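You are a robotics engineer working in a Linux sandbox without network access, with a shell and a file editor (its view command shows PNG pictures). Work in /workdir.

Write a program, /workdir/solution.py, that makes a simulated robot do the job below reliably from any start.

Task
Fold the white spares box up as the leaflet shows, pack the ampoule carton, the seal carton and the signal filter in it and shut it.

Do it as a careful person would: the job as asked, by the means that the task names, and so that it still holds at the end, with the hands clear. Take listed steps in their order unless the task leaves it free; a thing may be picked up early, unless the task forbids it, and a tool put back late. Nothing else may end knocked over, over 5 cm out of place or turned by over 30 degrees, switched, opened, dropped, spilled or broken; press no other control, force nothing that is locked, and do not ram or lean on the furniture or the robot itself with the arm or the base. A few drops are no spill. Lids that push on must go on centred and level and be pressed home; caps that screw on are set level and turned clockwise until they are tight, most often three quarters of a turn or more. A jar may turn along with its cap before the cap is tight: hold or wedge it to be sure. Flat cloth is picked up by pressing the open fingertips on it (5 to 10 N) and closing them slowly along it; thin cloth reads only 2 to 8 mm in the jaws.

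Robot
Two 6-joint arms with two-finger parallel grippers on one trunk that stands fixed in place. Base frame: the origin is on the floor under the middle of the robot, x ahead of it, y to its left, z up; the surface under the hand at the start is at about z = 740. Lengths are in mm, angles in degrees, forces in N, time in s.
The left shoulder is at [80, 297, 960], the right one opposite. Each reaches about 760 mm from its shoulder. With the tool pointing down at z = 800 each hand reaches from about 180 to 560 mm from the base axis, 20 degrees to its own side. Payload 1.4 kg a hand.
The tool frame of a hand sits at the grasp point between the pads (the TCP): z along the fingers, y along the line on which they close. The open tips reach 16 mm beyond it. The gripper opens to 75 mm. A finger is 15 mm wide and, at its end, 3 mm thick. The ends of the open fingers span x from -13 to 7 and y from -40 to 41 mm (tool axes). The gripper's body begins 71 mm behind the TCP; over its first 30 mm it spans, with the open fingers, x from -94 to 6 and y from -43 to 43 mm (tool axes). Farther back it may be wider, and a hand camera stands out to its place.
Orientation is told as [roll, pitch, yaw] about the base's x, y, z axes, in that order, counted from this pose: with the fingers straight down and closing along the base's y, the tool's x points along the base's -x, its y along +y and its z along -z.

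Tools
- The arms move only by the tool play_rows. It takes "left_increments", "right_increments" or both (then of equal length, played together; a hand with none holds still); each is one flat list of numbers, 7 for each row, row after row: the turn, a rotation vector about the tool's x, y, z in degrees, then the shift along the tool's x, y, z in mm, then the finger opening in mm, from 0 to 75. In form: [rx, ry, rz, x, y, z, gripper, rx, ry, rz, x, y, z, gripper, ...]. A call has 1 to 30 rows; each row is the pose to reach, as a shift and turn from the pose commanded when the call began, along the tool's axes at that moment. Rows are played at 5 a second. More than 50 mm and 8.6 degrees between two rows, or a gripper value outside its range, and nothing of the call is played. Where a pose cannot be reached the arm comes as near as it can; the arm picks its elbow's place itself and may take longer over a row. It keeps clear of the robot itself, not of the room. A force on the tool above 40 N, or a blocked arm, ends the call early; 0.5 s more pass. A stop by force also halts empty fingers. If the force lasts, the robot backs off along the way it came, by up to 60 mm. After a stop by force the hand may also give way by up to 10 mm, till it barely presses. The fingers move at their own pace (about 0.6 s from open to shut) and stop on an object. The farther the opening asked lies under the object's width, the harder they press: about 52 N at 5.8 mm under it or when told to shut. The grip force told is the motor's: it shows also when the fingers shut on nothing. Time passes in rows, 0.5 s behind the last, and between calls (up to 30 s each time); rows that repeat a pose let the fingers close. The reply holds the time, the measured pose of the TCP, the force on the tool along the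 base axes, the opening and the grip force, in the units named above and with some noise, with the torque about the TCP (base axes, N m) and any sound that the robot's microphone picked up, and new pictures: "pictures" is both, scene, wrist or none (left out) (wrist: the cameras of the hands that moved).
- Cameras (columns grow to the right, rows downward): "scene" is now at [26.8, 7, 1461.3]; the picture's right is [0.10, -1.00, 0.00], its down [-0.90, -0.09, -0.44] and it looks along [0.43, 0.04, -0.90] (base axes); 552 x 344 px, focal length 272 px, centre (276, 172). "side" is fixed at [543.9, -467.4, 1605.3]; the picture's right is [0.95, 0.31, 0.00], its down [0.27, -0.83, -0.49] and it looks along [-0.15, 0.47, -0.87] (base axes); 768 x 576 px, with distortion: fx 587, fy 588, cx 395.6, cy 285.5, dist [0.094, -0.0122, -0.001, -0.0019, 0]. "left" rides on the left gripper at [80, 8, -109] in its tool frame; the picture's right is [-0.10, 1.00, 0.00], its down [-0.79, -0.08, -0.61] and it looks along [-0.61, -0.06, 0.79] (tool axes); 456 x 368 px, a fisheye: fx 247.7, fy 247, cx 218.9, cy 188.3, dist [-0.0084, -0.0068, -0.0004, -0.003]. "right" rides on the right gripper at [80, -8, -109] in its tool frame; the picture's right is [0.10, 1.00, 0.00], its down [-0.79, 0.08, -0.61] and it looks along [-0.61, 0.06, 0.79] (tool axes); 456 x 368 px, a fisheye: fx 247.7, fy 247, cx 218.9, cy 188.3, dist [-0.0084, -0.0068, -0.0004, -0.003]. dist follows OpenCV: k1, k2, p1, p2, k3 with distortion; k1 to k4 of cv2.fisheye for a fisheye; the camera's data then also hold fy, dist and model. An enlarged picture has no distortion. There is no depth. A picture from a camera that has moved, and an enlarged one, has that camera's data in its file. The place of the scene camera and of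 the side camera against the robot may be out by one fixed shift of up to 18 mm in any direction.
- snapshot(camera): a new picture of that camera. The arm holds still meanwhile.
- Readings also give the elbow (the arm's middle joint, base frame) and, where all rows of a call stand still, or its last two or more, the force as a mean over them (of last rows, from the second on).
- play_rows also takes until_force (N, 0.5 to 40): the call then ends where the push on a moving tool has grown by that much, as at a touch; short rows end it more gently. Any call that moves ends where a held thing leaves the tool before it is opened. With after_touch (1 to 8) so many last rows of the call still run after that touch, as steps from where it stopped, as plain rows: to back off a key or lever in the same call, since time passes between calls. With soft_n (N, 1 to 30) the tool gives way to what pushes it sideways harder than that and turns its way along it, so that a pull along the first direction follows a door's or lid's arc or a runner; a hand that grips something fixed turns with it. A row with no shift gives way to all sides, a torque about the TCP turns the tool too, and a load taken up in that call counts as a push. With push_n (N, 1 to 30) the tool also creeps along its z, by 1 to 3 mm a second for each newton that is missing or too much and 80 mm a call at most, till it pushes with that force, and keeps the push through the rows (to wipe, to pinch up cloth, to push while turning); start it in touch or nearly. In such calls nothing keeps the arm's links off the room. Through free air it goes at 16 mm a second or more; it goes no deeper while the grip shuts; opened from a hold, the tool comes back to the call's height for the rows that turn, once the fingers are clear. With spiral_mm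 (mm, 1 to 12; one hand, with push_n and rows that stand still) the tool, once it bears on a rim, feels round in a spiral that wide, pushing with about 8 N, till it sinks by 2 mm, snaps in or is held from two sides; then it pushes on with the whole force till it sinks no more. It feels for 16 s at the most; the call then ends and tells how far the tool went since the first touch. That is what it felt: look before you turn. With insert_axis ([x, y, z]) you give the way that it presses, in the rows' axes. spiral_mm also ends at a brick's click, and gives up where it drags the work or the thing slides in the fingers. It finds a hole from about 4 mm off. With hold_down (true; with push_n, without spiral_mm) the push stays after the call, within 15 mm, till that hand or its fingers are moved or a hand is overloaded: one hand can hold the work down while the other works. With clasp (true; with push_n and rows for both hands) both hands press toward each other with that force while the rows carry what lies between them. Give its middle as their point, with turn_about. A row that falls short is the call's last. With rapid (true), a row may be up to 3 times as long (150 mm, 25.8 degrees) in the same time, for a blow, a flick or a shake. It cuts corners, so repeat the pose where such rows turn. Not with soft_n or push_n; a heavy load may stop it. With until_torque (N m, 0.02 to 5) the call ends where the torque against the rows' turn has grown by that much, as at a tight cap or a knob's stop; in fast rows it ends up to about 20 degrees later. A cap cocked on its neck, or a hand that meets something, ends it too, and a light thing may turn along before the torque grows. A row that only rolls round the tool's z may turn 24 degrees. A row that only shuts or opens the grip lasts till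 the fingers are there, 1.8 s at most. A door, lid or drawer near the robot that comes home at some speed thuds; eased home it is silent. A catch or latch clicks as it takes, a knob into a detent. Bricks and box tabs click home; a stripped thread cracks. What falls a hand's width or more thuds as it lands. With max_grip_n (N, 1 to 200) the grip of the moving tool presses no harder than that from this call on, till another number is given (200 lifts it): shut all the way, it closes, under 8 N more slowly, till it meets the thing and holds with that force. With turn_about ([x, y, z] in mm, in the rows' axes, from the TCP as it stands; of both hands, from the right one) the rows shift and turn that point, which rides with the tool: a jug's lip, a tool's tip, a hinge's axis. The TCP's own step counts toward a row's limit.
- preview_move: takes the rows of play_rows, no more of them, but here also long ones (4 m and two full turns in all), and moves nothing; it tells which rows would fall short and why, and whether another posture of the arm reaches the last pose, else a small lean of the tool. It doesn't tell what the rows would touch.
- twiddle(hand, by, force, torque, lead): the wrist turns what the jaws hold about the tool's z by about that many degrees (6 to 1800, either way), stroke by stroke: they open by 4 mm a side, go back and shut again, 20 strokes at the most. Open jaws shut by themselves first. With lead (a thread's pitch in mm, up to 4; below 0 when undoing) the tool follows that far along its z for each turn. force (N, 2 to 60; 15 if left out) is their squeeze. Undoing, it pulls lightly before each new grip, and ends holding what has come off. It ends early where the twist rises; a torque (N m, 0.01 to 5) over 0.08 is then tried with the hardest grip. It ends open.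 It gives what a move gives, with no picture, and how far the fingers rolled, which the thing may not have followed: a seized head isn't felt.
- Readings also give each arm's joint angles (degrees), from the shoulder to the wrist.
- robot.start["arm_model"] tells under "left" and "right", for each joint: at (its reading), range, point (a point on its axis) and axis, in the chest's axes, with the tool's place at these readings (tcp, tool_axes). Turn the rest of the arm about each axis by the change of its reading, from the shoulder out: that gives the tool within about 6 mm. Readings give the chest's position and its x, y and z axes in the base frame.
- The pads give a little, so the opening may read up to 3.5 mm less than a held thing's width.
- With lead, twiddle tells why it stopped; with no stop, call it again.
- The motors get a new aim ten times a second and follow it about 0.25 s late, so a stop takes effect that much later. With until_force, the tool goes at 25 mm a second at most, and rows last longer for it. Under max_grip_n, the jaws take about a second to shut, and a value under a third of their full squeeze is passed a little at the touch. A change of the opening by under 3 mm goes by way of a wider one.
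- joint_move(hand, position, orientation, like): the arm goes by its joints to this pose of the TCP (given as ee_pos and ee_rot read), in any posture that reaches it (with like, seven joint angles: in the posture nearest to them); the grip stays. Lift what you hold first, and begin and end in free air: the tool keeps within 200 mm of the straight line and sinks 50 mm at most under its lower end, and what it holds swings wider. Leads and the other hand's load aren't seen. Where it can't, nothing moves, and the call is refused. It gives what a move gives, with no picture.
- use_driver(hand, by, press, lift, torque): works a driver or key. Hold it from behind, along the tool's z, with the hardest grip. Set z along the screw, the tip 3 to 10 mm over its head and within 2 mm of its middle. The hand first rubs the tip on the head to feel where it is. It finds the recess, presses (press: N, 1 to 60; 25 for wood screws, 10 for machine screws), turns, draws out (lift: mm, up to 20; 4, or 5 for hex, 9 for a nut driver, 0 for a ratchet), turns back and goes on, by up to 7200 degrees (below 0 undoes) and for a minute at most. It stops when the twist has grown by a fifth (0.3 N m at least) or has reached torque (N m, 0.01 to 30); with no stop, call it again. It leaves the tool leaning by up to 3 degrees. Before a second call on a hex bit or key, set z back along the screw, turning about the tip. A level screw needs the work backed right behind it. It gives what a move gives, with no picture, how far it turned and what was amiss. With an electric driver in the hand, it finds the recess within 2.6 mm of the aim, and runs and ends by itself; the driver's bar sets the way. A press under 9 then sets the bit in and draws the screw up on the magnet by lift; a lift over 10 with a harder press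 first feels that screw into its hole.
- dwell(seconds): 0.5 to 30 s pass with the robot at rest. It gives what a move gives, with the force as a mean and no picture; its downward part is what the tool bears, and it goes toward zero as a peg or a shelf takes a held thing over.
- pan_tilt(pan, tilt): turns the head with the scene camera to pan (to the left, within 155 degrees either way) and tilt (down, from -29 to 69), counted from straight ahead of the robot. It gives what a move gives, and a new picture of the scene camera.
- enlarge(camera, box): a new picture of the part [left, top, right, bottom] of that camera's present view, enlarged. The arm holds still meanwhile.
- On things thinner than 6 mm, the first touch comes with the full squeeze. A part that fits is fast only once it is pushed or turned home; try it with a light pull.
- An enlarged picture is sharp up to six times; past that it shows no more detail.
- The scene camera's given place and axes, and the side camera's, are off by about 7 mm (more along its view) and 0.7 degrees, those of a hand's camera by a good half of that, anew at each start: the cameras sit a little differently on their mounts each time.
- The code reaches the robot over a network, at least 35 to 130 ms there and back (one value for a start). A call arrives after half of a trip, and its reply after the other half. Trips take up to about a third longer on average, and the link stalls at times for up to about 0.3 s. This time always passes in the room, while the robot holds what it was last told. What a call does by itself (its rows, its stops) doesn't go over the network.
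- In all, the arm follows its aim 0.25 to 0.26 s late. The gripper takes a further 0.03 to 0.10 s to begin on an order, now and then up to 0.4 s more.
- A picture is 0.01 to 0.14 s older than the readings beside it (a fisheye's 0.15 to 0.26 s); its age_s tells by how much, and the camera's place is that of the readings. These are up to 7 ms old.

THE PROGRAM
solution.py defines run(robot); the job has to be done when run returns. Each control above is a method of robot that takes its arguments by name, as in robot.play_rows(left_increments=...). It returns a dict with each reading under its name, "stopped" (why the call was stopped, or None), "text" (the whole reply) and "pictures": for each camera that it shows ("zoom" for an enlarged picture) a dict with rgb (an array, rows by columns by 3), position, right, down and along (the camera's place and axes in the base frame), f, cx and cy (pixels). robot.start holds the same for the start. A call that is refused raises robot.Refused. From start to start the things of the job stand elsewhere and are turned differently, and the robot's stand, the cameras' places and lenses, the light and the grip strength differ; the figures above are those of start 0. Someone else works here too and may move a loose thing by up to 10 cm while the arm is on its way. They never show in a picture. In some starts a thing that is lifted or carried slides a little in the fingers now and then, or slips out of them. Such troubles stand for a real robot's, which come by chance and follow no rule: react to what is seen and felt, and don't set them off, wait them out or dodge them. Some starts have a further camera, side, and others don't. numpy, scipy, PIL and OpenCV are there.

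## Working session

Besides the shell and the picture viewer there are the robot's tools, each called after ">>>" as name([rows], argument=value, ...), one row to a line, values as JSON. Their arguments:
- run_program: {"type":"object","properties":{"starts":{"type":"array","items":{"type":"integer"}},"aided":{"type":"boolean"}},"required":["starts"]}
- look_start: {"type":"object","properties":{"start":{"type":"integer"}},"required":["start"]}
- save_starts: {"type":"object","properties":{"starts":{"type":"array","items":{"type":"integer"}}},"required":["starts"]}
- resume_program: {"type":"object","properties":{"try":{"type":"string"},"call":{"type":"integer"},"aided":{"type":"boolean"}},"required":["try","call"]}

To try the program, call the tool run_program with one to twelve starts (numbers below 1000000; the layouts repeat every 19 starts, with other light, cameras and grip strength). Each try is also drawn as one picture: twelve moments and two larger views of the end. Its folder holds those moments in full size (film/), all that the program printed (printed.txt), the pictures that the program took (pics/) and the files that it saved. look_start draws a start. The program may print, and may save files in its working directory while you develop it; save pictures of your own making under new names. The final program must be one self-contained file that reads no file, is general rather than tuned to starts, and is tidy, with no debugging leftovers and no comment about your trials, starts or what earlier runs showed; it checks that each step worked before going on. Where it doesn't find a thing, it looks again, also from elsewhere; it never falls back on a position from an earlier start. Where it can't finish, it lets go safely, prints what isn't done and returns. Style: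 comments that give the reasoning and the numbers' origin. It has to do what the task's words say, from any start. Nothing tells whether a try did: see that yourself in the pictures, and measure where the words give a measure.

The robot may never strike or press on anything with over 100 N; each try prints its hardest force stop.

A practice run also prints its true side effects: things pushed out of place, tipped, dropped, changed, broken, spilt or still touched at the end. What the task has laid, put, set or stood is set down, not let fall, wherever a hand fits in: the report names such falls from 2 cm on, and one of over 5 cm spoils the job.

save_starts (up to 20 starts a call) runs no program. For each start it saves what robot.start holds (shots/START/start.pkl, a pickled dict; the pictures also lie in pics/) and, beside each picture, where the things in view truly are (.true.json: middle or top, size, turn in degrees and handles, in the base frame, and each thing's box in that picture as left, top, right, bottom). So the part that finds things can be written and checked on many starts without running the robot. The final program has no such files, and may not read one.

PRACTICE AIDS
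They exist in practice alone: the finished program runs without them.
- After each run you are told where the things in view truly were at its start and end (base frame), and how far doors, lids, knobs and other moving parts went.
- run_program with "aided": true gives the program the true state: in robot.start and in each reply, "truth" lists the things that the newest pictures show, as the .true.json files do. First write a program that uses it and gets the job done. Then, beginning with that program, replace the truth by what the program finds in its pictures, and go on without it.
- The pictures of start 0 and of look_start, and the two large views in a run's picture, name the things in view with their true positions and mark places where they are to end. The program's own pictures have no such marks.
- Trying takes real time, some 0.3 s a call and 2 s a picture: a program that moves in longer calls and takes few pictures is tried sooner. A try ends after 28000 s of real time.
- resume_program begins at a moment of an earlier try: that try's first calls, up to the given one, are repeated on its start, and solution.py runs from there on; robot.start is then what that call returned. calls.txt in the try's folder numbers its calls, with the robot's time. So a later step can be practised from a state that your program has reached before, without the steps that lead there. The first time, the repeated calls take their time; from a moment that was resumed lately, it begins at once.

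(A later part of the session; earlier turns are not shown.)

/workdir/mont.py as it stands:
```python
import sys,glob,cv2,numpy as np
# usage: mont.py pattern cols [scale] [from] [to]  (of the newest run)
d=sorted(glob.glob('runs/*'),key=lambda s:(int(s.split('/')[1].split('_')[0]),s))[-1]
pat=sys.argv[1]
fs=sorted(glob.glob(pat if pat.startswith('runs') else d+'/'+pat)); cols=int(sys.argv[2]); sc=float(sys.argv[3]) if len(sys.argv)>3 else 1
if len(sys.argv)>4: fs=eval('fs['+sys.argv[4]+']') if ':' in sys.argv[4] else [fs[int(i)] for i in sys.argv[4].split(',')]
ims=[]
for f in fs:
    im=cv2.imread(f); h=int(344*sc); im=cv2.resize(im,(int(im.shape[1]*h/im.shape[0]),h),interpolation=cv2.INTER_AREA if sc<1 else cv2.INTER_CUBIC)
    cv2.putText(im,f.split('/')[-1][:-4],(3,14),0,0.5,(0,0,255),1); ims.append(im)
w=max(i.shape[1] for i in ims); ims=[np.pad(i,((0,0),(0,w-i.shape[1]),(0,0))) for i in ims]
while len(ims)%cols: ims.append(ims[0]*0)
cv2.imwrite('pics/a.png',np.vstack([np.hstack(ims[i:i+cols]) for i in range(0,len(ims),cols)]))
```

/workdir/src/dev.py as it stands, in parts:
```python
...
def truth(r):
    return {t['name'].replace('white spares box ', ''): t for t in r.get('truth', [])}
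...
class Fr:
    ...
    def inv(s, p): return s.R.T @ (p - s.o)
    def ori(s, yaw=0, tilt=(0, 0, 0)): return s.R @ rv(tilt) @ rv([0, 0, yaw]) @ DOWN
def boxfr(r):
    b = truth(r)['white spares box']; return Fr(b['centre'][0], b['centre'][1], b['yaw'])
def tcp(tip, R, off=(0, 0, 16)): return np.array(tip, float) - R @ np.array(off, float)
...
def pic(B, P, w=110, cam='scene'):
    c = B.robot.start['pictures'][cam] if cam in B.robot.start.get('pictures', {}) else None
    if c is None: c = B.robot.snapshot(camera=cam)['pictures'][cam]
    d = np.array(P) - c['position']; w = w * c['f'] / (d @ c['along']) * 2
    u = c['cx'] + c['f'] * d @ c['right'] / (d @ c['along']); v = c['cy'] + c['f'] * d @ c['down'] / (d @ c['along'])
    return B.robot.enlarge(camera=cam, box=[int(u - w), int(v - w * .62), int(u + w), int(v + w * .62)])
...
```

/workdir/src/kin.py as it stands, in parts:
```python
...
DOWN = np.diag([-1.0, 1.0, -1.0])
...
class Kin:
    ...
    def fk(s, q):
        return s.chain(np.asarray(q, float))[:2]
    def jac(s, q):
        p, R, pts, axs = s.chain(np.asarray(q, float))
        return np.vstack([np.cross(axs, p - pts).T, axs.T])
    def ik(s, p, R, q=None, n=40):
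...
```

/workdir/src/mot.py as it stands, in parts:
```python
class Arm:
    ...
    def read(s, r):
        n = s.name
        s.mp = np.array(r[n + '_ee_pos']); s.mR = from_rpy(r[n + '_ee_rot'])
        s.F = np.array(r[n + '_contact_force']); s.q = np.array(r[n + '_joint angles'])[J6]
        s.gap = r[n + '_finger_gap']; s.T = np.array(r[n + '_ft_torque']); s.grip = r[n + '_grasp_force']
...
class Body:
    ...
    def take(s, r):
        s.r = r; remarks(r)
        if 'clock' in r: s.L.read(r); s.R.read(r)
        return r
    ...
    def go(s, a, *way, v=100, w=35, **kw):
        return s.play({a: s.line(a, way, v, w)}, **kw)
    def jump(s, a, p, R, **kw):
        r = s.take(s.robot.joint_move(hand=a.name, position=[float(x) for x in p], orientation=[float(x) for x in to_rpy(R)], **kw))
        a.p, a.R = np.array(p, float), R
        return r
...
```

>>> run_program(starts=[11], aided=true)

```text
start 11: the program ran to its end; ended at 31 s after 17 calls; force stops 0; side effects: kit is still touched; picture: runs/012_start11/film.png
truly, at the start (base frame, mm): white spares box middle [419.0, -66.0, 741.0], turned 4.0 degrees; ampoule carton middle [333.0, -492.0, 750.0], turned -94.0 degrees; white spares box inside top [419.0, -64.0, 743.0], turned 4.0 degrees; seal carton middle [483.0, -355.0, 750.0], turned 173.0 degrees; signal filter middle [631.0, 226.0, 750.0], turned -100.0 degrees; white spares box left back ear middle [286.0, 29.0, 741.0], turned to 0.0 degrees (shut 90.0, open 0.0); white spares box left side middle [294.0, -75.0, 741.0], turned to 0.0 degrees (shut 90.0, open 0.0); white spares box left lid wing middle [288.0, 134.0, 741.0], turned to 0.0 degrees (shut 90.0, open 0.0); white spares box left front ear middle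 [302.0, -183.0, 741.0], turned to -0.0 degrees (shut 90.0, open 0.0); white spares box back wall middle [411.0, 40.0, 741.0], turned to -0.0 degrees (shut 90.0, open 0.0); white spares box inner wall middle [431.0, -225.0, 741.0], turned to -0.0 degrees (shut 90.0, open 0.0); white spares box wall top middle [429.0, -199.0, 741.0], turned to -0.0 degrees (shut 90.0, open 0.0); white spares box lid middle [403.0, 140.0, 741.0], turned to 0.0 degrees (shut 90.0, open 0.0); white spares box front wall middle [427.0, -171.0, 741.0], turned to -0.0 degrees (shut 90.0, open 0.0); white spares box lid flap middle [396.0, 236.0, 741.0], turned to 0.0 degrees (shut 90.0, open 0.0); white spares box right back ear middle [536.0, 49.0, 741.0], turned to 0.0 degrees (shut 90.0, open 0.0)
truly, at the end (base frame, mm): white spares box middle [410.0, -67.0, 741.0], turned 3.0 degrees; ampoule carton middle [333.0, -492.0, 750.0], turned -94.0 degrees; white spares box inside top [409.0, -65.0, 743.0], turned 3.0 degrees; seal carton middle [483.0, -355.0, 750.0], turned 173.0 degrees; signal filter middle [631.0, 226.0, 750.0], turned -100.0 degrees; white spares box left side middle [284.0, -75.0, 742.0], turned to 0.1 degrees (shut 90.0, open 0.0); white spares box left back ear middle [278.0, 30.0, 742.0], turned to 0.1 degrees (shut 90.0, open 0.0); white spares box left front ear middle [291.0, -182.0, 742.0], turned to 0.0 degrees (shut 90.0, open 0.0); white spares box front wall middle [416.0, -173.0, 742.0], turned to 0.0 degrees (shut 90.0, open 0.0); white spares box back wall middle [403.0, 38.0, 741.0], turned to 0.0 degrees (shut 90.0, open 0.0); white spares box wall top middle [418.0, -200.0, 742.0], turned to -0.0 degrees (shut 90.0, open 0.0); white spares box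 inner wall middle [419.0, -227.0, 742.0], turned to -0.0 degrees (shut 90.0, open 0.0); white spares box left lid wing middle [282.0, 135.0, 742.0], turned to 0.0 degrees (shut 90.0, open 0.0); white spares box right side middle [535.0, -59.0, 742.0], turned to 0.0 degrees (shut 90.0, open 0.0); white spares box lid middle [397.0, 139.0, 742.0], turned to -0.0 degrees (shut 90.0, open 0.0); white spares box lid flap middle [391.0, 235.0, 742.0], turned to -0.0 degrees (shut 90.0, open 0.0)
truly, parts that move: white spares box left back ear turns from 90 (shut) to 0 (open) degrees: 0 at the start, 0 to 0.1 on the way, 0.1 at the end; white spares box left side turns from 90 (shut) to 0 (open) degrees: 0 at the start, 0 to 13.2 on the way, 0.1 at the end; white spares box left lid wing turns from 90 (shut) to 0 (open) degrees: 0 at the start, 0 to 0 on the way, 0 at the end; white spares box left front ear turns from 90 (shut) to 0 (open) degrees: -0 at the start, -0 to -0 on the way, 0 at the end; white spares box back wall turns from 90 (shut) to 0 (open) degrees: -0 at the start, -0 to 0.1 on the way, 0 at the end; white spares box inner wall turns from 90 (shut) to 0 (open) degrees: -0 at the start, -0 to -0 on the way, -0 at the end; white spares box wall top turns from 90 (shut) to 0 (open) degrees: -0 at the start, -0 to -0 on the way, -0 at the end; white spares box lid turns from 90 (shut) to 0 (open) degrees: 0 at the start, -0.1 to 0 on the way, -0 at the end
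```

```bash
cd /workdir; ./lg | cut -c1-190; python3 mont.py 'pics/*zoom.png' 3 0.9
```

```text
down  tip [-81.8   0.4   2.5] lag [ -0.3  -0.7 -28.1] F [-6.2 -1.4 17.5] T [ 1.4 -1.2  0.1] rot [0.6 0.7 0.2] g 74.4 0.0  | 419 -66 741 y4 t0
shut  tip [-91.3   0.2   2.4] lag [  2.4  -0.8 -28.1] F [-5.2  1.2 18.2] T [ 0.5 -4.9  0.3] rot [1.6 0.6 0.4] g 60.8 6.0  | 418 -66 741 y4 t0
roll  tip [-91.3  -0.4   2.4] lag [  4.1  -0.3 -28.2] F [-8.2 -1.  17.6] T [ 0.6 -6.7  2. ] rot [1.7 0.3 0.3] g 60.2 5.4 Ls=6 | 418 -66 741 y4 t0
roll  tip [-90.6  -0.1   2.7] lag [  3.5  -0.5 -28.8] F [-4.3  0.4 15.1] T [ 0.5 -5.9  0.5] rot [ 1.5 -0.2  0.2] g 60.1 5.5 Ls=13 | 418 -66 741 y4 t0
roll  tip [-94.9   0.6   3. ] lag [ -2.4  -1.  -26.4] F [-3.6 -2.1 14.4] T [ 0.8 -2.5  0.9] rot [0.9 0.8 0.3] g 38.5 0.1  | 415 -66 741 y4 t0
roll  tip [-98.5   0.6   3.5] lag [  0.6  -0.8 -26. ] F [-2.9 -2.1 12.3] T [-0.1  0.4  0.3] rot [ 0.8 -0.2  0.5] g 15.8 0.1  | 411 -66 741 y4 t0
roll  tip [-101.3    0.3    3.9] lag [  7.1  -0.4 -26.7] F [-2.3  0.3  9.6] T [ 0.2 -0.3  0.2] rot [ 0.6 -1.4  0.6] g 0.9 0.1  | 409 -66 741 y3 t0
roll  tip [-101.    -0.     4.4] lag [ 13.1  -0.2 -29.9] F [-2.2 -1.3  8.5] T [0.2 0.3 0.5] rot [ 1.4 -3.4  1.2] g 0.9 0.2  | 409 -66 741 y3 t0
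shut  tip [-100.7    0.     4.4] lag [ 12.9  -0.1 -29.9] F [-0.9  0.3  9. ] T [0.2 0.3 0.2] rot [ 1.3 -3.3  1.2] g 0.9 0.0  | 409 -66 741 y3 t0
open  tip [-99.1  -1.2   4. ] lag [ 37.5  -1.5 -51.9] F [-1.8  3.2 14.1] T [ 1.8 -1.7  0.4] rot [  2.3 -10.2   3.4] g 73.8 0.1  | 410 -67 741 y3 t0
dwell  tip [-98.9  -1.3   4. ] lag [ 37.4  -1.4 -51.9] F [-1.   3.3 13. ] T [ 1.6 -1.2  0.4] rot [  2.3 -10.1   3.4] g 73.9 0.0  | 410 -67 741 y3 t0
```

View /workdir/pics/a.png

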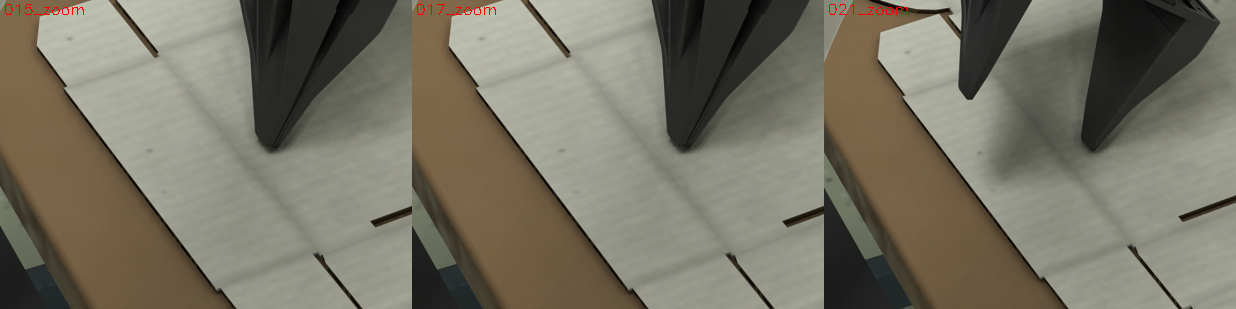

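```bash
cd /workdir
cat > t.py <<'EOF'
import pickle,glob
exec(open('src/kin.py').read())
np.set_printoptions(precision=2,suppress=True,linewidth=200)
st=pickle.load(open('shots/11/start.pkl','rb'))
K=Kin(st['arm_model']['right'],np.array(st['chest position']))
X=[];Y=[];E=[]
for f in glob.glob('runs/01[12]*/**/rec.pkl',recursive=True):
    fh=open(f,'rb')
    while 1:
        try: d=pickle.load(fh)['right']
        except EOFError: break
        qc,_=K.ik(d['p'],d['R'],d['q']); qm,_=K.ik(d['mp'],d['mR'],d['q'])
        E.append(qm-d['q'])
        J=K.jac(qm); tau=J[:3].T@d['F']/1000+J[3:].T@d['T']
        X.append(np.radians(qm-qc)); Y.append(tau)
X=np.array(X);Y=np.array(Y)
print(np.mean(E,0),np.std(E,0))
for j in range(6):
    k=X[:,j]@Y[:,j]/(X[:,j]@X[:,j]); print(j,round(k,1),'rms',np.std(Y[:,j]-k*X[:,j]).round(3),'range',Y[:,j].min().round(2),Y[:,j].max().round(2))
EOF
python3 t.py
```

```text
[-0.    0.06 -0.04  0.    0.01 -0.02] [0.03 0.04 0.05 0.05 0.04 0.05]
0 76.7 rms 0.265 range -0.4 1.65
1 67.9 rms 0.487 range -5.38 -0.42
2 49.1 rms 0.465 range -1.92 0.05
3 13.6 rms 0.506 range -0.62 1.94
4 8.2 rms 0.125 range -0.95 0.24
5 12.6 rms 0.089 range -0.12 0.38
```

```bash
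cd /workdir; cat >> src/mot.py <<'EOF'
STIFF = np.array([80.0, 80, 80, 10, 10, 10])
def loaded(a, p, R, push, at):
    q, _ = a.kin.ik(np.array(p, float), R, a.q)
    J = a.kin.jac(q); push = np.asarray(push, float)
    tau = (J[:3].T @ push + J[3:].T @ np.cross(np.asarray(at) - p, push)) / 1000
    p0, R0 = a.kin.fk(q); p1, R1 = a.kin.fk(q + np.degrees(tau / STIFF))
    return p + p1 - p0, R1 @ R0.T @ R
EOF
cat > exp.py <<'EOF'
def run(robot):
    B=Body(robot); L,R=B.L,B.R
    F=boxfr(B.r); G=Fr(0,0,0)
    B.jump(L,[330,400,900],DOWN); B.jump(R,[330,-200,850],DOWN)
    def pose(u,h,lean,g,cmd=None,N=0):   # inner finger's pad at u,h
        Rt=F.ori(90,(0,lean,0)); sg=np.sign(Rt[:,1]@F.R[:,0])
        return (*loaded(R,tcp(F(u,0,h),Rt,(0,sg*g/2,16)),Rt,[0,0,-N],F(u,0,h)),g if cmd is None else cmd)
    def s(tag): st(tag,B,R,F,(0,np.sign(R.mR[:,1]@F.R[:,0])*R.gap/2,16))
    B.go(R,pose(-82,60,0,75),pose(-82,12,-4,75)); 
    B.go(R,pose(-82,3,-4,75,N=20),v=30); s('down')
    B.go(R,pose(-85,3,-4,65,0,N=20),max_grip_n=10); s('shut')
    g=R.gap; u=F.inv(R.mp+R.mR@[0,np.sign(R.mR[:,1]@F.R[:,0])*R.gap/2,16])[0]
    B.go(R,pose(u,3,10,g,0,N=20),w=40); s('roll')
    B.go(R,pose(u,3,22,g-1,0,N=20),w=40); s('roll')
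    B.go(R,pose(u,3,35,g-3,0,N=20),w=40); s('roll')
    B.take(pic(B,F(-120,0,5),45,'side'))
    B.go(R,pose(u,3,35,g-3,75,N=10)); s('open')
    B.take(robot.dwell(seconds=5)); s('dwell')
    B.take(pic(B,F(-120,0,5),50,'side'))
EOF
./mk
```

```text
(no output)
```

>>> run_program(starts=[11], aided=true)

```text
start 11: the program ran to its end; ended at 21 s after 12 calls; force stops 0; side effects: kit is still touched; picture: runs/013_start11/film.png
truly, at the start (base frame, mm): white spares box middle [419.0, -66.0, 741.0], turned 4.0 degrees; ampoule carton middle [333.0, -492.0, 750.0], turned -94.0 degrees; white spares box inside top [419.0, -64.0, 743.0], turned 4.0 degrees; seal carton middle [483.0, -355.0, 750.0], turned 173.0 degrees; signal filter middle [631.0, 226.0, 750.0], turned -100.0 degrees; white spares box left back ear middle [286.0, 29.0, 741.0], turned to 0.0 degrees (shut 90.0, open 0.0); white spares box left side middle [294.0, -75.0, 741.0], turned to 0.0 degrees (shut 90.0, open 0.0); white spares box left lid wing middle [288.0, 134.0, 741.0], turned to 0.0 degrees (shut 90.0, open 0.0); white spares box left front ear middle [302.0, -183.0, 741.0], turned to -0.0 degrees (shut 90.0, open 0.0); white spares box back wall middle [411.0, 40.0, 741.0], turned to -0.0 degrees (shut 90.0, open 0.0); white spares box inner wall middle [431.0, -225.0, 741.0], turned to -0.0 degrees (shut 90.0, open 0.0); white spares box wall top middle [429.0, -199.0, 741.0], turned to -0.0 degrees (shut 90.0, open 0.0); white spares box lid middle [403.0, 140.0, 741.0], turned to 0.0 degrees (shut 90.0, open 0.0); white spares box front wall middle [427.0, -171.0, 741.0], turned to -0.0 degrees (shut 90.0, open 0.0); white spares box lid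 flap middle [396.0, 236.0, 741.0], turned to 0.0 degrees (shut 90.0, open 0.0); white spares box right back ear middle [536.0, 49.0, 741.0], turned to 0.0 degrees (shut 90.0, open 0.0)
truly, at the end (base frame, mm): white spares box middle [412.0, -65.0, 741.0], turned 4.0 degrees; ampoule carton middle [333.0, -492.0, 750.0], turned -94.0 degrees; white spares box inside top [412.0, -64.0, 743.0], turned 4.0 degrees; seal carton middle [483.0, -355.0, 750.0], turned 173.0 degrees; signal filter middle [631.0, 226.0, 750.0], turned -100.0 degrees; white spares box left side middle [287.0, -74.0, 745.0], turned to 8.4 degrees (shut 90.0, open 0.0); white spares box left front ear middle [294.0, -181.0, 745.0], turned to 0.0 degrees (shut 90.0, open 0.0); white spares box left back ear middle [280.0, 31.0, 745.0], turned to 0.3 degrees (shut 90.0, open 0.0); white spares box front wall middle [419.0, -171.0, 742.0], turned to 0.0 degrees (shut 90.0, open 0.0); white spares box back wall middle [405.0, 40.0, 742.0], turned to 0.1 degrees (shut 90.0, open 0.0); white spares box wall top middle [421.0, -198.0, 742.0], turned to -0.0 degrees (shut 90.0, open 0.0); white spares box inner wall middle [423.0, -225.0, 742.0], turned to -0.0 degrees (shut 90.0, open 0.0); white spares box left lid wing middle [283.0, 136.0, 742.0], turned to 0.1 degrees (shut 90.0, open 0.0); white spares box lid flap middle [391.0, 236.0, 742.0], turned to 0.0 degrees (shut 90.0, open 0.0); white spares box right side middle [537.0, -57.0, 742.0], turned to 0.0 degrees (shut 90.0, open 0.0); white spares box lid middle [398.0, 140.0, 742.0], turned to -0.1 degrees (shut 90.0, open 0.0)
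truly, parts that move: white spares box left back ear turns from 90 (shut) to 0 (open) degrees: 0 at the start, 0 to 0.3 on the way, 0.3 at the end; white spares box left side turns from 90 (shut) to 0 (open) degrees: 0 at the start, 0 to 14.7 on the way, 8.4 at the end; white spares box left lid wing turns from 90 (shut) to 0 (open) degrees: 0 at the start, 0 to 0.1 on the way, 0.1 at the end; white spares box left front ear turns from 90 (shut) to 0 (open) degrees: -0 at the start, -0 to -0 on the way, 0 at the end; white spares box back wall turns from 90 (shut) to 0 (open) degrees: -0 at the start, -0 to 0.1 on the way, 0.1 at the end; white spares box inner wall turns from 90 (shut) to 0 (open) degrees: -0 at the start, -0 to -0 on the way, -0 at the end; white spares box wall top turns from 90 (shut) to 0 (open) degrees: -0 at the start, -0 to -0 on the way, -0 at the end; white spares box lid turns from 90 (shut) to 0 (open) degrees: 0 at the start, -0.1 to 0 on the way, -0.1 at the end
```

```bash
cd /workdir; ./lg | cut -c1-190; python3 mont.py 'pics/*zoom.png' 3 0.9
```

```text
down  tip [-91.4  -1.2   1.8] lag [-36.2 -13.1 -33.4] F [-1.9  0.1 19.6] T [ 0.3 -7.4  0.5] rot [-0.7  8.3 -0.6] g 74.9 0.1  | 419 -66 741 y4 t0
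shut  tip [-95.1  -2.7   1.8] lag [-34.8 -11.  -33.2] F [-1.9 -2.  21.1] T [ 1.  -7.6 -0.2] rot [-0.4  8.1 -0.4] g 61.8 14.2  | 415 -66 741 y4 t0
roll  tip [-94.3  -2.8   2.2] lag [-18.1   0.9 -33.9] F [-2.5 -1.2 18.1] T [ 0.6 -8.7 -0.1] rot [ 2.3  4.9 -0. ] g 61.0 9.2 Ls=14 | 415 -66 741 y4 t0
roll  tip [-97.4  -2.3   2.7] lag [  0.5   9.2 -41.3] F [-2.9 -2.8 18.3] T [ 0.7 -3.7  0.8] rot [ 3.7 -0.2  0.9] g 44.9 0.2 Ls=8 | 414 -66 741 y4 t0
roll  tip [-98.8  -1.5   2.8] lag [ 17.7  15.3 -53.1] F [-2.7 -2.2 17.7] T [ 0.3 -1.8  0.8] rot [ 5.3 -5.2  1.9] g 26.5 0.1 Ls=8 | 412 -65 741 y4 t0
open  tip [-98.1  -2.3   4.4] lag [ 21.3   8.8 -38.7] F [-2.6 -0.4 10.3] T [-0.3 -1.4 -0.1] rot [ 3.3 -6.   1.7] g 74.2 0.1 Ls=8 | 412 -65 741 y4 t0
dwell  tip [-98.   -2.3   4.3] lag [ 21.2   8.8 -38.6] F [-2.5  0.1 11.7] T [ 0.3 -2.2  0.2] rot [ 3.3 -6.   1.7] g 74.2 0.0 Ls=8 | 412 -65 741 y4 t0
```

View /workdir/pics/a.png

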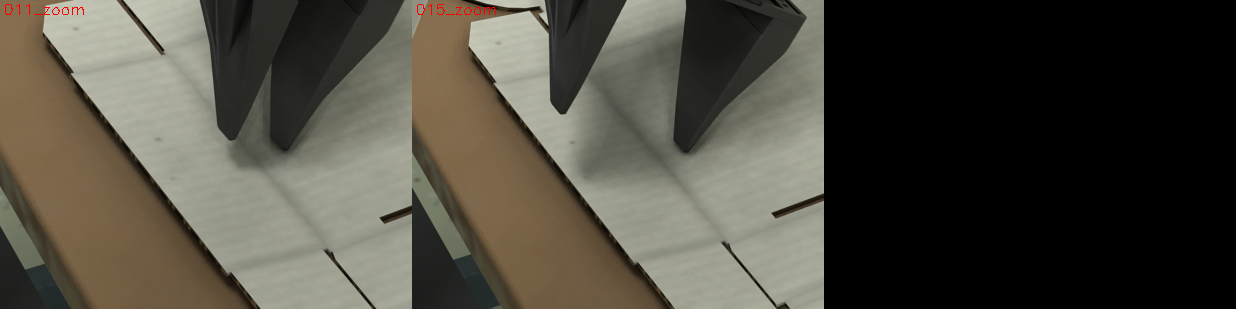

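```bash
cd /workdir
cat > exp.py <<'EOF'
def run(robot):
    B=Body(robot); L,R=B.L,B.R
    F=boxfr(B.r); G=Fr(0,0,0)
    B.jump(L,[330,400,900],DOWN); B.jump(R,[330,-200,850],DOWN)
    def pose(u,h,lean,g,cmd=None,N=0,share=0):   # inner finger's pad at u,h
        Rt=F.ori(90,(0,lean,0)); sg=np.sign(Rt[:,1]@F.R[:,0])
        return (*loaded(R,tcp(F(u,0,h),Rt,(0,sg*g/2,16)),Rt,[0,0,-N],F(u-share*g,0,h)),g if cmd is None else cmd)
    def tip(): return F.inv(R.mp+R.mR@[0,np.sign(R.mR[:,1]@F.R[:,0])*R.gap/2,16])
    def s(tag): st(tag,B,R,F,(0,np.sign(R.mR[:,1]@F.R[:,0])*R.gap/2,16))
    B.go(R,pose(-82,60,0,75))
    for k,leans in enumerate(((6,12),(8,16,24),(8,16,24))):
        F=boxfr(B.r)
        B.go(R,pose(-82,12,-3,75),pose(-82,1,-3,75),v=40); 
        B.go(R,pose(-82,2,-3,75,N=18,share=.3),v=30); s('down')
        B.go(R,pose(-84,2,-3,65,0,N=18,share=.3),max_grip_n=8); s('shut')
        for lean in leans:
            B.go(R,pose(tip()[0],2,lean,R.gap,0,N=18),w=30); s('roll')
        B.take(pic(B,F(-120,0,5),45,'side'))
        u=tip()[0]
        B.go(R,pose(u,2,lean,R.gap,75),pose(u,15,lean,75)); s('open')
    F=boxfr(B.r)
    B.go(R,pose(-95,12,0,75),pose(-95,1,0,75),v=40); 
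    B.go(R,pose(-95,2,0,75,N=12),v=30); s('down')
    for g in (50,35,20,8):
        B.go(R,pose(-95,2,0,g,N=12),max_grip_n=12); s('shut')
    for lean in (10,20,30):
        B.go(R,pose(-97,2,lean,4,0,N=6)); s('over')
    B.take(pic(B,F(-120,0,5),45,'side'))
    B.go(R,pose(-97,2,lean,4,0),pose(-95,8,15,30,30),pose(-90,70,0,30)); s('open')
    B.take(robot.dwell(seconds=10)); s('dwell')
EOF
./mk
```

```text
(no output)
```

>>> run_program(starts=[11], aided=true)

```text
start 11: the program ran to its end; ended at 59 s after 38 calls; force stops 0; side effects: none; picture: runs/014_start11/film.png
truly, at the start (base frame, mm): white spares box middle [419.0, -66.0, 741.0], turned 4.0 degrees; ampoule carton middle [333.0, -492.0, 750.0], turned -94.0 degrees; white spares box inside top [419.0, -64.0, 743.0], turned 4.0 degrees; seal carton middle [483.0, -355.0, 750.0], turned 173.0 degrees; signal filter middle [631.0, 226.0, 750.0], turned -100.0 degrees; white spares box left back ear middle [286.0, 29.0, 741.0], turned to 0.0 degrees (shut 90.0, open 0.0); white spares box left side middle [294.0, -75.0, 741.0], turned to 0.0 degrees (shut 90.0, open 0.0); white spares box left lid wing middle [288.0, 134.0, 741.0], turned to 0.0 degrees (shut 90.0, open 0.0); white spares box left front ear middle [302.0, -183.0, 741.0], turned to -0.0 degrees (shut 90.0, open 0.0); white spares box back wall middle [411.0, 40.0, 741.0], turned to -0.0 degrees (shut 90.0, open 0.0); white spares box inner wall middle [431.0, -225.0, 741.0], turned to -0.0 degrees (shut 90.0, open 0.0); white spares box wall top middle [429.0, -199.0, 741.0], turned to -0.0 degrees (shut 90.0, open 0.0); white spares box lid middle [403.0, 140.0, 741.0], turned to 0.0 degrees (shut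 90.0, open 0.0); white spares box front wall middle [427.0, -171.0, 741.0], turned to -0.0 degrees (shut 90.0, open 0.0); white spares box lid flap middle [396.0, 236.0, 741.0], turned to 0.0 degrees (shut 90.0, open 0.0); white spares box right back ear middle [536.0, 49.0, 741.0], turned to 0.0 degrees (shut 90.0, open 0.0)
truly, at the end (base frame, mm): white spares box middle [404.0, -68.0, 742.0], turned 4.0 degrees; ampoule carton middle [333.0, -492.0, 750.0], turned -94.0 degrees; white spares box inside top [404.0, -67.0, 743.0], turned 4.0 degrees; seal carton middle [483.0, -355.0, 750.0], turned 173.0 degrees; signal filter middle [631.0, 226.0, 750.0], turned -100.0 degrees; white spares box left side middle [278.0, -77.0, 742.0], turned to 0.2 degrees (shut 90.0, open 0.0); white spares box left front ear middle [286.0, -184.0, 742.0], turned to 0.0 degrees (shut 90.0, open 0.0); white spares box left back ear middle [272.0, 28.0, 742.0], turned to 0.1 degrees (shut 90.0, open 0.0); white spares box front wall middle [411.0, -174.0, 742.0], turned to 0.0 degrees (shut 90.0, open 0.0); white spares box back wall middle [397.0, 37.0, 742.0], turned to -0.0 degrees (shut 90.0, open 0.0); white spares box wall top middle [413.0, -201.0, 742.0], turned to -0.0 degrees (shut 90.0, open 0.0); white spares box inner wall middle [414.0, -228.0, 742.0], turned to -0.0 degrees (shut 90.0, open 0.0); white spares box left lid wing middle [275.0, 133.0, 742.0], turned to 0.1 degrees (shut 90.0, open 0.0); white spares box lid flap middle [384.0, 233.0, 741.0], turned to 0.0 degrees (shut 90.0, open 0.0); white spares box right side middle [529.0, -60.0, 742.0], turned to 0.0 degrees (shut 90.0, open 0.0); white spares box lid middle [390.0, 138.0, 741.0], turned to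 0.0 degrees (shut 90.0, open 0.0)
truly, parts that move: white spares box left back ear turns from 90 (shut) to 0 (open) degrees: 0 at the start, 0 to 0.1 on the way, 0.1 at the end; white spares box left side turns from 90 (shut) to 0 (open) degrees: 0 at the start, 0 to 1.1 on the way, 0.2 at the end; white spares box left lid wing turns from 90 (shut) to 0 (open) degrees: 0 at the start, 0 to 0.1 on the way, 0.1 at the end; white spares box left front ear turns from 90 (shut) to 0 (open) degrees: -0 at the start, -0 to -0 on the way, 0 at the end; white spares box back wall turns from 90 (shut) to 0 (open) degrees: -0 at the start, -0 to 0.1 on the way, -0 at the end; white spares box inner wall turns from 90 (shut) to 0 (open) degrees: -0 at the start, -0 to -0 on the way, -0 at the end; white spares box wall top turns from 90 (shut) to 0 (open) degrees: -0 at the start, -0 to -0 on the way, -0 at the end; white spares box lid turns from 90 (shut) to 0 (open) degrees: 0 at the start, -0.1 to 0 on the way, 0 at the end
```

```bash
cd /workdir; ./lg | sed -E 's/ lag \[[^]]*\]//; s/ rot \[[^]]*\]//; s/ +/ /g' | cut -c1-190; python3 mont.py 'pics/*zoom.png' 4 0.7
```

```text
down tip [-83.7 2. 2.7] F [ 3.8 0.5 18.2] T [-0. 6.9 0. ] g 74.5 0.0 | 419 -66 741 y4 t0
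shut tip [-85.6 0.9 2.3] F [-0.5 -1.2 18.3] T [ 0.4 -2.5 -0.5] g 70.3 5.0 | 417 -66 741 y4 t0
roll tip [-89.2 1.2 2.6] F [-1.5 -2.2 16.1] T [ 0.1 -4.9 -0.4] g 53.9 0.1 Ls=1 | 415 -66 741 y4 t0
roll tip [-90.2 1.5 2.6] F [-0.7 -3.2 16.4] T [ 0.5 -3.9 0.1] g 38.3 0.0 Ls=1 | 413 -66 741 y4 t0
open tip [-95.8 -4.5 13.9] F [ 4.6 3.1 -0.8] T [-0.3 0.3 0.4] g 74.7 0.0 Ls=1 | 414 -66 741 y4 t0
down tip [-83.3 2.3 2.9] F [ 3.4 1.3 19.7] T [-0.1 7.3 0.6] g 74.5 0.1 Ls=1 | 414 -66 741 y4 t0
shut tip [-87.6 1.6 2.4] F [-0.9 -0. 18.3] T [ 0.7 -2.3 -0.1] g 67.4 5.1 Ls=1 | 412 -66 741 y4 t0
roll tip [-91. 1.2 2.5] F [-2. -1.2 17.2] T [-0.6 -5.6 -0.9] g 51.8 0.1 | 411 -66 741 y4 t0
roll tip [-93.4 2.1 2.7] F [-2.5 -2.6 17. ] T [ 1.1 -3.5 -1.1] g 35.5 0.0 | 408 -66 741 y4 t0
roll tip [-96.3 3.5 2.9] F [ 4. 2.7 14.6] T [-1.4 0.3 -0.4] g 0.4 2.5 | 403 -65 741 y3 t0
open tip [-99.5 -1.5 12.7] F [ 1.5 -0.7 0. ] T [ 0.1 0.2 -0.1] g 74.5 0.1 | 414 -66 741 y4 t0
down tip [-83.9 2.4 2.5] F [ 3.4 0.7 19.9] T [-0.2 6.1 -0.3] g 74.6 0.0 | 414 -66 741 y4 t0
shut tip [-83.8 2. 2.5] F [ 0.8 1.1 17.5] T [ 0.1 -2.7 0. ] g 73.9 4.4 | 413 -66 741 y4 t0
roll tip [-87. 2.3 2.5] F [ 1.7 1. 15.4] T [-0.4 -4.7 -0.2] g 54.7 0.0 | 411 -66 741 y4 t0
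roll tip [-87.6 1.4 2.6] F [-0.5 -1.3 15.4] T [-0.8 -1.6 -1.6] g 38.7 0.1 | 409 -66 741 y4 t0
roll tip [-89.2 2.3 3.1] F [ 1.8 -0.1 16.2] T [ 0.2 -0.7 -0.4] g 21.1 0.0 | 406 -66 741 y4 t0
open tip [-92.9 -1.9 12.7] F [ 2.1 1.8 -1.6] T [-0.3 0.6 0.2] g 74.4 0.0 | 409 -67 741 y4 t0
down tip [-95.9 2.3 3.2] F [ 0.7 0.5 12.1] T [ 0.3 -4.9 0.2] g 74.3 0.0 | 409 -67 741 y4 t0
shut tip [-95.9 0.9 3. ] F [-2.2 -3.1 13.6] T [ 0.5 -5.3 0.7] g 62.3 0.1 | 407 -67 741 y4 t0
shut tip [-98.1 1.1 3.2] F [-2.3 2.1 13.6] T [-0.3 -3. 0.7] g 43.4 0.0 | 405 -67 741 y4 t0
shut tip [-99.4 1.1 3.2] F [-1.1 -1. 8.9] T [ 0.5 -1.7 0.5] g 27.4 0.0 | 403 -67 741 y4 t0
shut tip [-101. 0.9 2.9] F [-3.6 -1.3 13.5] T [ 0.9 -1.2 0.4] g 14.5 0.1 | 402 -67 741 y4 t0
over tip [-101.9 0.4 4. ] F [-3.9 -1.7 8. ] T [ 0.3 -0.9 -0.5] g 0.0 1.9 | 400 -67 741 y3 t0
over tip [-101.9 0. 4.2] F [-5.6 -2.5 7.6] T [ 0.4 -0.5 -0.4] g 0.0 2.4 | 400 -67 741 y3 t0
over tip [-101.9 -0.3 4.7] F [-5.2 -1.8 7.3] T [-0.2 -0.2 0.1] g 0.0 1.9 | 400 -67 741 y3 t0
open tip [-89.7 -1.3 68.4] F [ 1.9 2.1 -0.7] T [ 0.6 0.2 -0.3] g 30.3 0.1 | 404 -68 742 y4 t0
dwell tip [-90.2 -0.7 68.3] F [ 1.4 1. -0.9] T [-0.1 0. 0.2] g 30.3 0.0 | 404 -68 742 y4 t0
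```

View /workdir/pics/a.png

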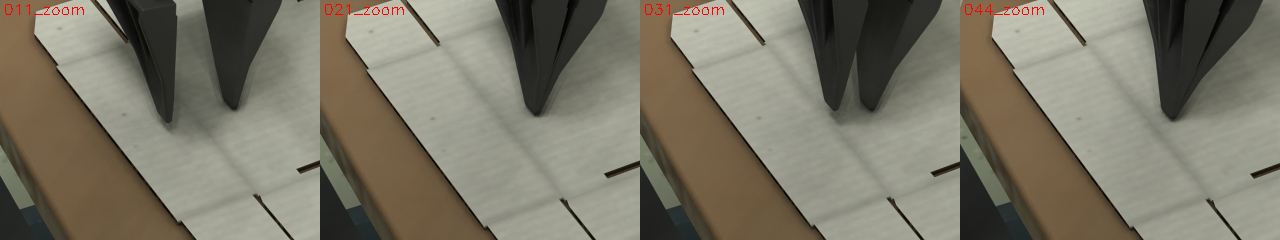

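```bash
cd /workdir; sed -i 's/01\[12\]/01[1234]/' t.py; python3 t.py; cat > exp.py <<'EOF'
def run(robot):
    B=Body(robot); L,R=B.L,B.R
    F=boxfr(B.r); G=Fr(0,0,0)
    B.jump(L,[330,400,900],DOWN); B.jump(R,[330,-200,850],DOWN)
    def pose(u,h,lean,g,cmd=None,N=0,share=0):   # inner finger's pad at u,h
        Rt=F.ori(90,(0,lean,0)); sg=np.sign(Rt[:,1]@F.R[:,0])
        return (*loaded(R,tcp(F(u,0,h),Rt,(0,sg*g/2,16)),Rt,[0,0,-N],F(u-share*g,0,h)),g if cmd is None else cmd)
    def tip(): return F.inv(R.mp+R.mR@[0,np.sign(R.mR[:,1]@F.R[:,0])*R.gap/2,16])
    def ml(): return np.degrees(np.arcsin(-R.mR[:,2]@F.R[:,0]))
    def s(tag): st(tag+' %.1f'%ml(),B,R,F,(0,np.sign(R.mR[:,1]@F.R[:,0])*R.gap/2,16))
    B.go(R,pose(-82,60,0,75))
    for k,leans in enumerate(((6,12,18,24),(8,16,24,32),(10,20,30,40))):
        F=boxfr(B.r); lean=-2.5
        B.go(R,pose(-82,12,lean,75),pose(-82,1,lean,75),v=40,max_grip_n=200); 
        for i in range(6):
            B.go(R,pose(-82,2,lean,75,N=24,share=.4),v=50); s('down')
            sh=(R.T@F.R[:,1]/(R.F[2]*.0375)+1)/2
            if .2<sh<.55: break
            lean+=(sh-.38)*3
        g=max(20,48*np.cos(np.radians(truth(B.r)['left side']['now']))+15)
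        B.go(R,pose(-84,2,lean,g,N=24,share=.4)); s('shut')
        for lean in leans:
            B.go(R,pose(tip()[0],2,lean,R.gap,0,N=20),w=30,max_grip_n=9); s('roll')
            if R.grip<2: break
        B.take(pic(B,F(-120,0,5),45,'side'))
        u=tip()[0]
        B.go(R,pose(u,2,lean,R.gap,75),pose(u,15,lean,75)); s('open')
    F=boxfr(B.r)
    B.go(R,pose(-95,12,0,75),pose(-95,1,0,75),v=40); 
    B.go(R,pose(-95,2,0,75,N=12),v=30); s('down')
    for g in (35,20,8):
        B.go(R,pose(-95,2,0,g,N=12),pose(-95,2,0,g,N=12),max_grip_n=200); s('shut')
    for lean in (15,30):
        B.go(R,pose(-97,2,lean,4,0,N=6),max_grip_n=15); s('over')
    B.take(pic(B,F(-120,0,5),45,'side'))
    B.go(R,pose(-97,2,lean,4,0),pose(-95,8,15,30,30),pose(-90,70,0,30)); s('open')
    B.take(robot.dwell(seconds=10)); s('dwell')
EOF
./mk; cat > lg2 <<'EOF'
#!/bin/bash
/workdir/lg | sed -E 's/ lag \[[^]]*\]//; s/ rot \[[^]]*\]//; s/ +/ /g' | cut -c1-200
EOF
chmod +x lg2
```

```text
[-0.    0.04 -0.04  0.    0.01 -0.01] [0.03 0.04 0.05 0.05 0.04 0.05]
0 66.4 rms 0.321 range -0.69 1.65
1 69.7 rms 0.534 range -6.38 0.06
2 68.2 rms 0.699 range -3.91 1.25
3 13.6 rms 0.554 range -1.3 2.9
4 9.4 rms 0.152 range -0.95 1.2
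5 13.0 rms 0.101 range -0.24 0.44
```

>>> run_program(starts=[11], aided=true)

```text
start 11: the program ran to its end; ended at 57 s after 38 calls; force stops 1, the hardest at 40 N; side effects: none; picture: runs/015_start11/film.png
truly, at the start (base frame, mm): white spares box middle [419.0, -66.0, 741.0], turned 4.0 degrees; ampoule carton middle [333.0, -492.0, 750.0], turned -94.0 degrees; white spares box inside top [419.0, -64.0, 743.0], turned 4.0 degrees; seal carton middle [483.0, -355.0, 750.0], turned 173.0 degrees; signal filter middle [631.0, 226.0, 750.0], turned -100.0 degrees; white spares box left back ear middle [286.0, 29.0, 741.0], turned to 0.0 degrees (shut 90.0, open 0.0); white spares box left side middle [294.0, -75.0, 741.0], turned to 0.0 degrees (shut 90.0, open 0.0); white spares box left lid wing middle [288.0, 134.0, 741.0], turned to 0.0 degrees (shut 90.0, open 0.0); white spares box left front ear middle [302.0, -183.0, 741.0], turned to -0.0 degrees (shut 90.0, open 0.0); white spares box back wall middle [411.0, 40.0, 741.0], turned to -0.0 degrees (shut 90.0, open 0.0); white spares box inner wall middle [431.0, -225.0, 741.0], turned to -0.0 degrees (shut 90.0, open 0.0); white spares box wall top middle [429.0, -199.0, 741.0], turned to -0.0 degrees (shut 90.0, open 0.0); white spares box lid middle [403.0, 140.0, 741.0], turned to 0.0 degrees (shut 90.0, open 0.0); white spares box front wall middle [427.0, -171.0, 741.0], turned to -0.0 degrees (shut 90.0, open 0.0); white spares box lid flap middle [396.0, 236.0, 741.0], turned to 0.0 degrees (shut 90.0, open 0.0); white spares box right back ear middle [536.0, 49.0, 741.0], turned to 0.0 degrees (shut 90.0, open 0.0)
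truly, at the end (base frame, mm): white spares box middle [414.0, -67.0, 741.0], turned 4.0 degrees; ampoule carton middle [333.0, -492.0, 750.0], turned -94.0 degrees; white spares box inside top [414.0, -65.0, 743.0], turned 4.0 degrees; seal carton middle [483.0, -355.0, 750.0], turned 173.0 degrees; signal filter middle [631.0, 226.0, 750.0], turned -100.0 degrees; white spares box left side middle [289.0, -75.0, 745.0], turned to 9.0 degrees (shut 90.0, open 0.0); white spares box left front ear middle [297.0, -183.0, 746.0], turned to 1.1 degrees (shut 90.0, open 0.0); white spares box left back ear middle [283.0, 30.0, 745.0], turned to 0.0 degrees (shut 90.0, open 0.0); white spares box front wall middle [421.0, -173.0, 742.0], turned to 0.2 degrees (shut 90.0, open 0.0); white spares box back wall middle [407.0, 38.0, 741.0], turned to -0.0 degrees (shut 90.0, open 0.0); white spares box wall top middle [423.0, -200.0, 742.0], turned to -0.0 degrees (shut 90.0, open 0.0); white spares box inner wall middle [425.0, -227.0, 742.0], turned to -0.0 degrees (shut 90.0, open 0.0); white spares box lid flap middle [394.0, 235.0, 742.0], turned to 0.0 degrees (shut 90.0, open 0.0); white spares box left lid wing middle [285.0, 134.0, 742.0], turned to 0.0 degrees (shut 90.0, open 0.0); white spares box right side middle [540.0, -59.0, 742.0], turned to 0.0 degrees (shut 90.0, open 0.0); white spares box lid middle [401.0, 139.0, 741.0], turned to 0.0 degrees (shut 90.0, open 0.0)
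truly, parts that move: white spares box left back ear turns from 90 (shut) to 0 (open) degrees: 0 at the start, 0 to 0 on the way, 0 at the end; white spares box left side turns from 90 (shut) to 0 (open) degrees: 0 at the start, 0 to 26 on the way, 9 at the end; white spares box left lid wing turns from 90 (shut) to 0 (open) degrees: 0 at the start, 0 to 0 on the way, 0 at the end; white spares box left front ear turns from 90 (shut) to 0 (open) degrees: -0 at the start, -0 to 1.4 on the way, 1.1 at the end; white spares box back wall turns from 90 (shut) to 0 (open) degrees: -0 at the start, -0 to 0.2 on the way, -0 at the end; white spares box inner wall turns from 90 (shut) to 0 (open) degrees: -0 at the start, -0 to -0 on the way, -0 at the end; white spares box wall top turns from 90 (shut) to 0 (open) degrees: -0 at the start, -0 to -0 on the way, -0 at the end; white spares box lid turns from 90 (shut) to 0 (open) degrees: 0 at the start, -0.2 to 0 on the way, 0 at the end
```

```bash
cd /workdir; ./lg2; python3 mont.py 'pics/*zoom.png' 4 0.7
```

```text
down -1.5 tip [-84.2 1.7 1.5] F [ 0.1 -1.1 23.8] T [ 0.9 1. -0.4] g 74.6 0.0 | 419 -66 741 y4 t0
down -1.5 tip [-84.1 1.7 1.5] F [ 0.4 -1. 24.9] T [1. 0.3 0. ] g 74.6 0.1 | 419 -66 741 y4 t0
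shut -1.1 tip [-88. 0.7 1.4] F [-3.5 -0.5 24.4] T [ 0.3 -7.6 0.8] g 64.9 11.2 Ls=2 Lfe=1 | 418 -65 741 y4 t0
roll 5.2 tip [-88.2 0.4 2.1] F [-3.8 -1.3 19.4] T [ 0.5 -8.9 -0.7] g 64.3 9.7 Ls=10 Lfe=1 | 418 -65 741 y4 t0
roll 10.7 tip [-87.6 0.5 2. ] F [-3.3 -0.8 19.1] T [ 0.5 -9. -0.2] g 63.9 6.1 Ls=18 Lfe=1 | 418 -65 741 y4 t0
roll 17.5 tip [-90.6 0.4 2.5] F [-0.5 0.4 17.9] T [-0.7 -5. 0.3] g 58.7 8.8 Ls=26 Lfe=1 | 419 -65 741 y5 t0
 > stops so far: 1, the hardest at 40 N
 > stopped in row 1 (right hand): the force on the tool passed its limit at 40 N (the readings are from after the stop); the commanded pose is now the measured one
roll 24.8 STOP tip [-99. -4.2 10.6] F [ 1.8 1. -0.1] T [-0.3 0.5 0. ] g 53.9 0.0 Ls=10 Lfe=1 | 420 -65 741 y5 t0
 > stops so far: 1, the hardest at 40 N
open 28.7 tip [-89.4 -2.4 53. ] F [ 3.6 1.9 -1.2] T [ 0.1 -0.1 0.1] g 75.1 0.1 Ls=10 Lfe=1 | 421 -65 741 y5 t0
 > stops so far: 1, the hardest at 40 N
 > stops so far: 1, the hardest at 40 N
down 10.1 tip [-113.5 -13.4 6.1] F [0.9 0.9 1.7] T [-0.2 -0.7 0.1] g 75.1 0.1 Ls=9 Lfe=1 | 421 -65 741 y5 t0
 > stops so far: 1, the hardest at 40 N
down 9.4 tip [-114.2 -13.7 6.2] F [2.3 1.3 2.8] T [ 0.3 -0.6 0.1] g 75.1 0.0 Ls=9 Lfe=1 | 421 -65 741 y5 t0
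 > stops so far: 1, the hardest at 40 N
down 8.8 tip [-114.3 -13.7 6.3] F [1.3 1.2 2.3] T [ 0. -1.1 0.4] g 75.1 0.1 Ls=9 Lfe=1 | 421 -65 741 y5 t0
 > stops so far: 1, the hardest at 40 N
down 7.3 tip [-114.9 -13.7 6.1] F [1.2 0.8 1.5] T [ 0.2 -0. 0.7] g 75.1 0.0 Ls=9 Lfe=1 | 421 -65 741 y5 t0
 > stops so far: 1, the hardest at 40 N
shut 7.5 tip [-120.5 -14.7 6.3] F [-1.5 -1.4 1.7] T [ 0.3 -0.8 0.1] g 62.3 0.0 Ls=9 Lfe=1 | 418 -66 741 y4 t0
 > stops so far: 1, the hardest at 40 N
roll 17.3 tip [-149.4 -5.4 19. ] F [ 3. 2. -1.1] T [-0.2 0.8 -0.2] g 36.8 0.1 Ls=9 Lfe=1 | 416 -67 742 y4 t0
 > stops so far: 1, the hardest at 40 N
open 12.8 tip [-140.8 -0.6 58.9] F [ 1.8 1.7 -0.6] T [ 0.3 -0.2 0.3] g 75.0 0.1 Ls=9 Lfe=1 | 416 -67 742 y4 t0
 > stops so far: 1, the hardest at 40 N
 > stops so far: 1, the hardest at 40 N
down 9.9 tip [-114.3 -14.5 6.2] F [-1. -1.6 1.5] T [-0.4 -0.1 0. ] g 75.0 0.0 Ls=9 Lfe=1 | 416 -67 742 y4 t0
 > stops so far: 1, the hardest at 40 N
shut 10.1 tip [-119.1 -14.9 7.3] F [0.1 0.9 0.9] T [-0.4 -0.1 0.1] g 62.0 0.2 Ls=9 Lfe=1 | 415 -67 741 y4 t0
 > stops so far: 1, the hardest at 40 N
roll 18.1 tip [-136.9 -3.3 16.9] F [ 0.3 1.1 -0.6] T [-1.1 -0.3 -0.3] g 50.0 0.1 Ls=9 Lfe=1 | 414 -67 741 y4 t0
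 > stops so far: 1, the hardest at 40 N
open 14.9 tip [-127.7 -0.4 58.6] F [ 0.7 0.4 -2.1] T [ 0.6 -0.2 0.4] g 74.7 0.1 Ls=9 Lfe=1 | 414 -67 741 y4 t0
 > stops so far: 1, the hardest at 40 N
 > stops so far: 1, the hardest at 40 N
down 9.9 tip [-112.9 -9.1 25.2] F [-3.2 -1.7 1.8] T [-0.2 0. 0.1] g 74.7 0.0 Ls=9 Lfe=1 | 414 -67 741 y4 t0
 > stops so far: 1, the hardest at 40 N
shut 9.1 tip [-109.7 -6.6 24.8] F [-0.5 0.2 0.4] T [ 0.3 -0.2 -0.3] g 34.8 0.0 Ls=9 Lfe=1 | 414 -67 741 y4 t0
 > stops so far: 1, the hardest at 40 N
shut 8.6 tip [-106.7 -5.5 25.3] F [0.1 0.8 0.6] T [ 0. 0.3 -0.5] g 19.9 0.1 Ls=9 Lfe=1 | 414 -67 741 y4 t0
 > stops so far: 1, the hardest at 40 N
shut 8.3 tip [-106.6 -5.9 25.1] F [-0.6 0.6 -0.3] T [ 0.1 0.3 -0.3] g 7.7 0.2 Ls=9 Lfe=1 | 414 -67 741 y4 t0
 > stops so far: 1, the hardest at 40 N
over 19.1 tip [-92.4 -0.2 33.1] F [-6.1 -3.7 0.4] T [-0.1 -1.1 -0.3] g 0.0 0.0 Ls=9 Lfe=1 | 414 -67 741 y4 t0
 > stops so far: 1, the hardest at 40 N
over 32.2 tip [-84.7 1.7 26.9] F [-5.6 -3.4 1.5] T [ 0.1 -0.7 -0.1] g 0.0 0.0 Ls=9 Lfe=1 | 414 -67 741 y4 t0
 > stops so far: 1, the hardest at 40 N
open 5.6 tip [-78.4 -0.1 109.8] F [ 3.7 2.8 -0.1] T [0. 0.1 0.5] g 30.1 0.0 Ls=9 Lfe=1 | 414 -67 741 y4 t0
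 > stops so far: 1, the hardest at 40 N
dwell 5.6 tip [-78.3 0.1 109.5] F [ 0.5 -0. -0.2] T [-0.2 0.3 -0.2] g 30.1 0.0 Ls=9 Lfe=1 | 414 -67 741 y4 t0
```

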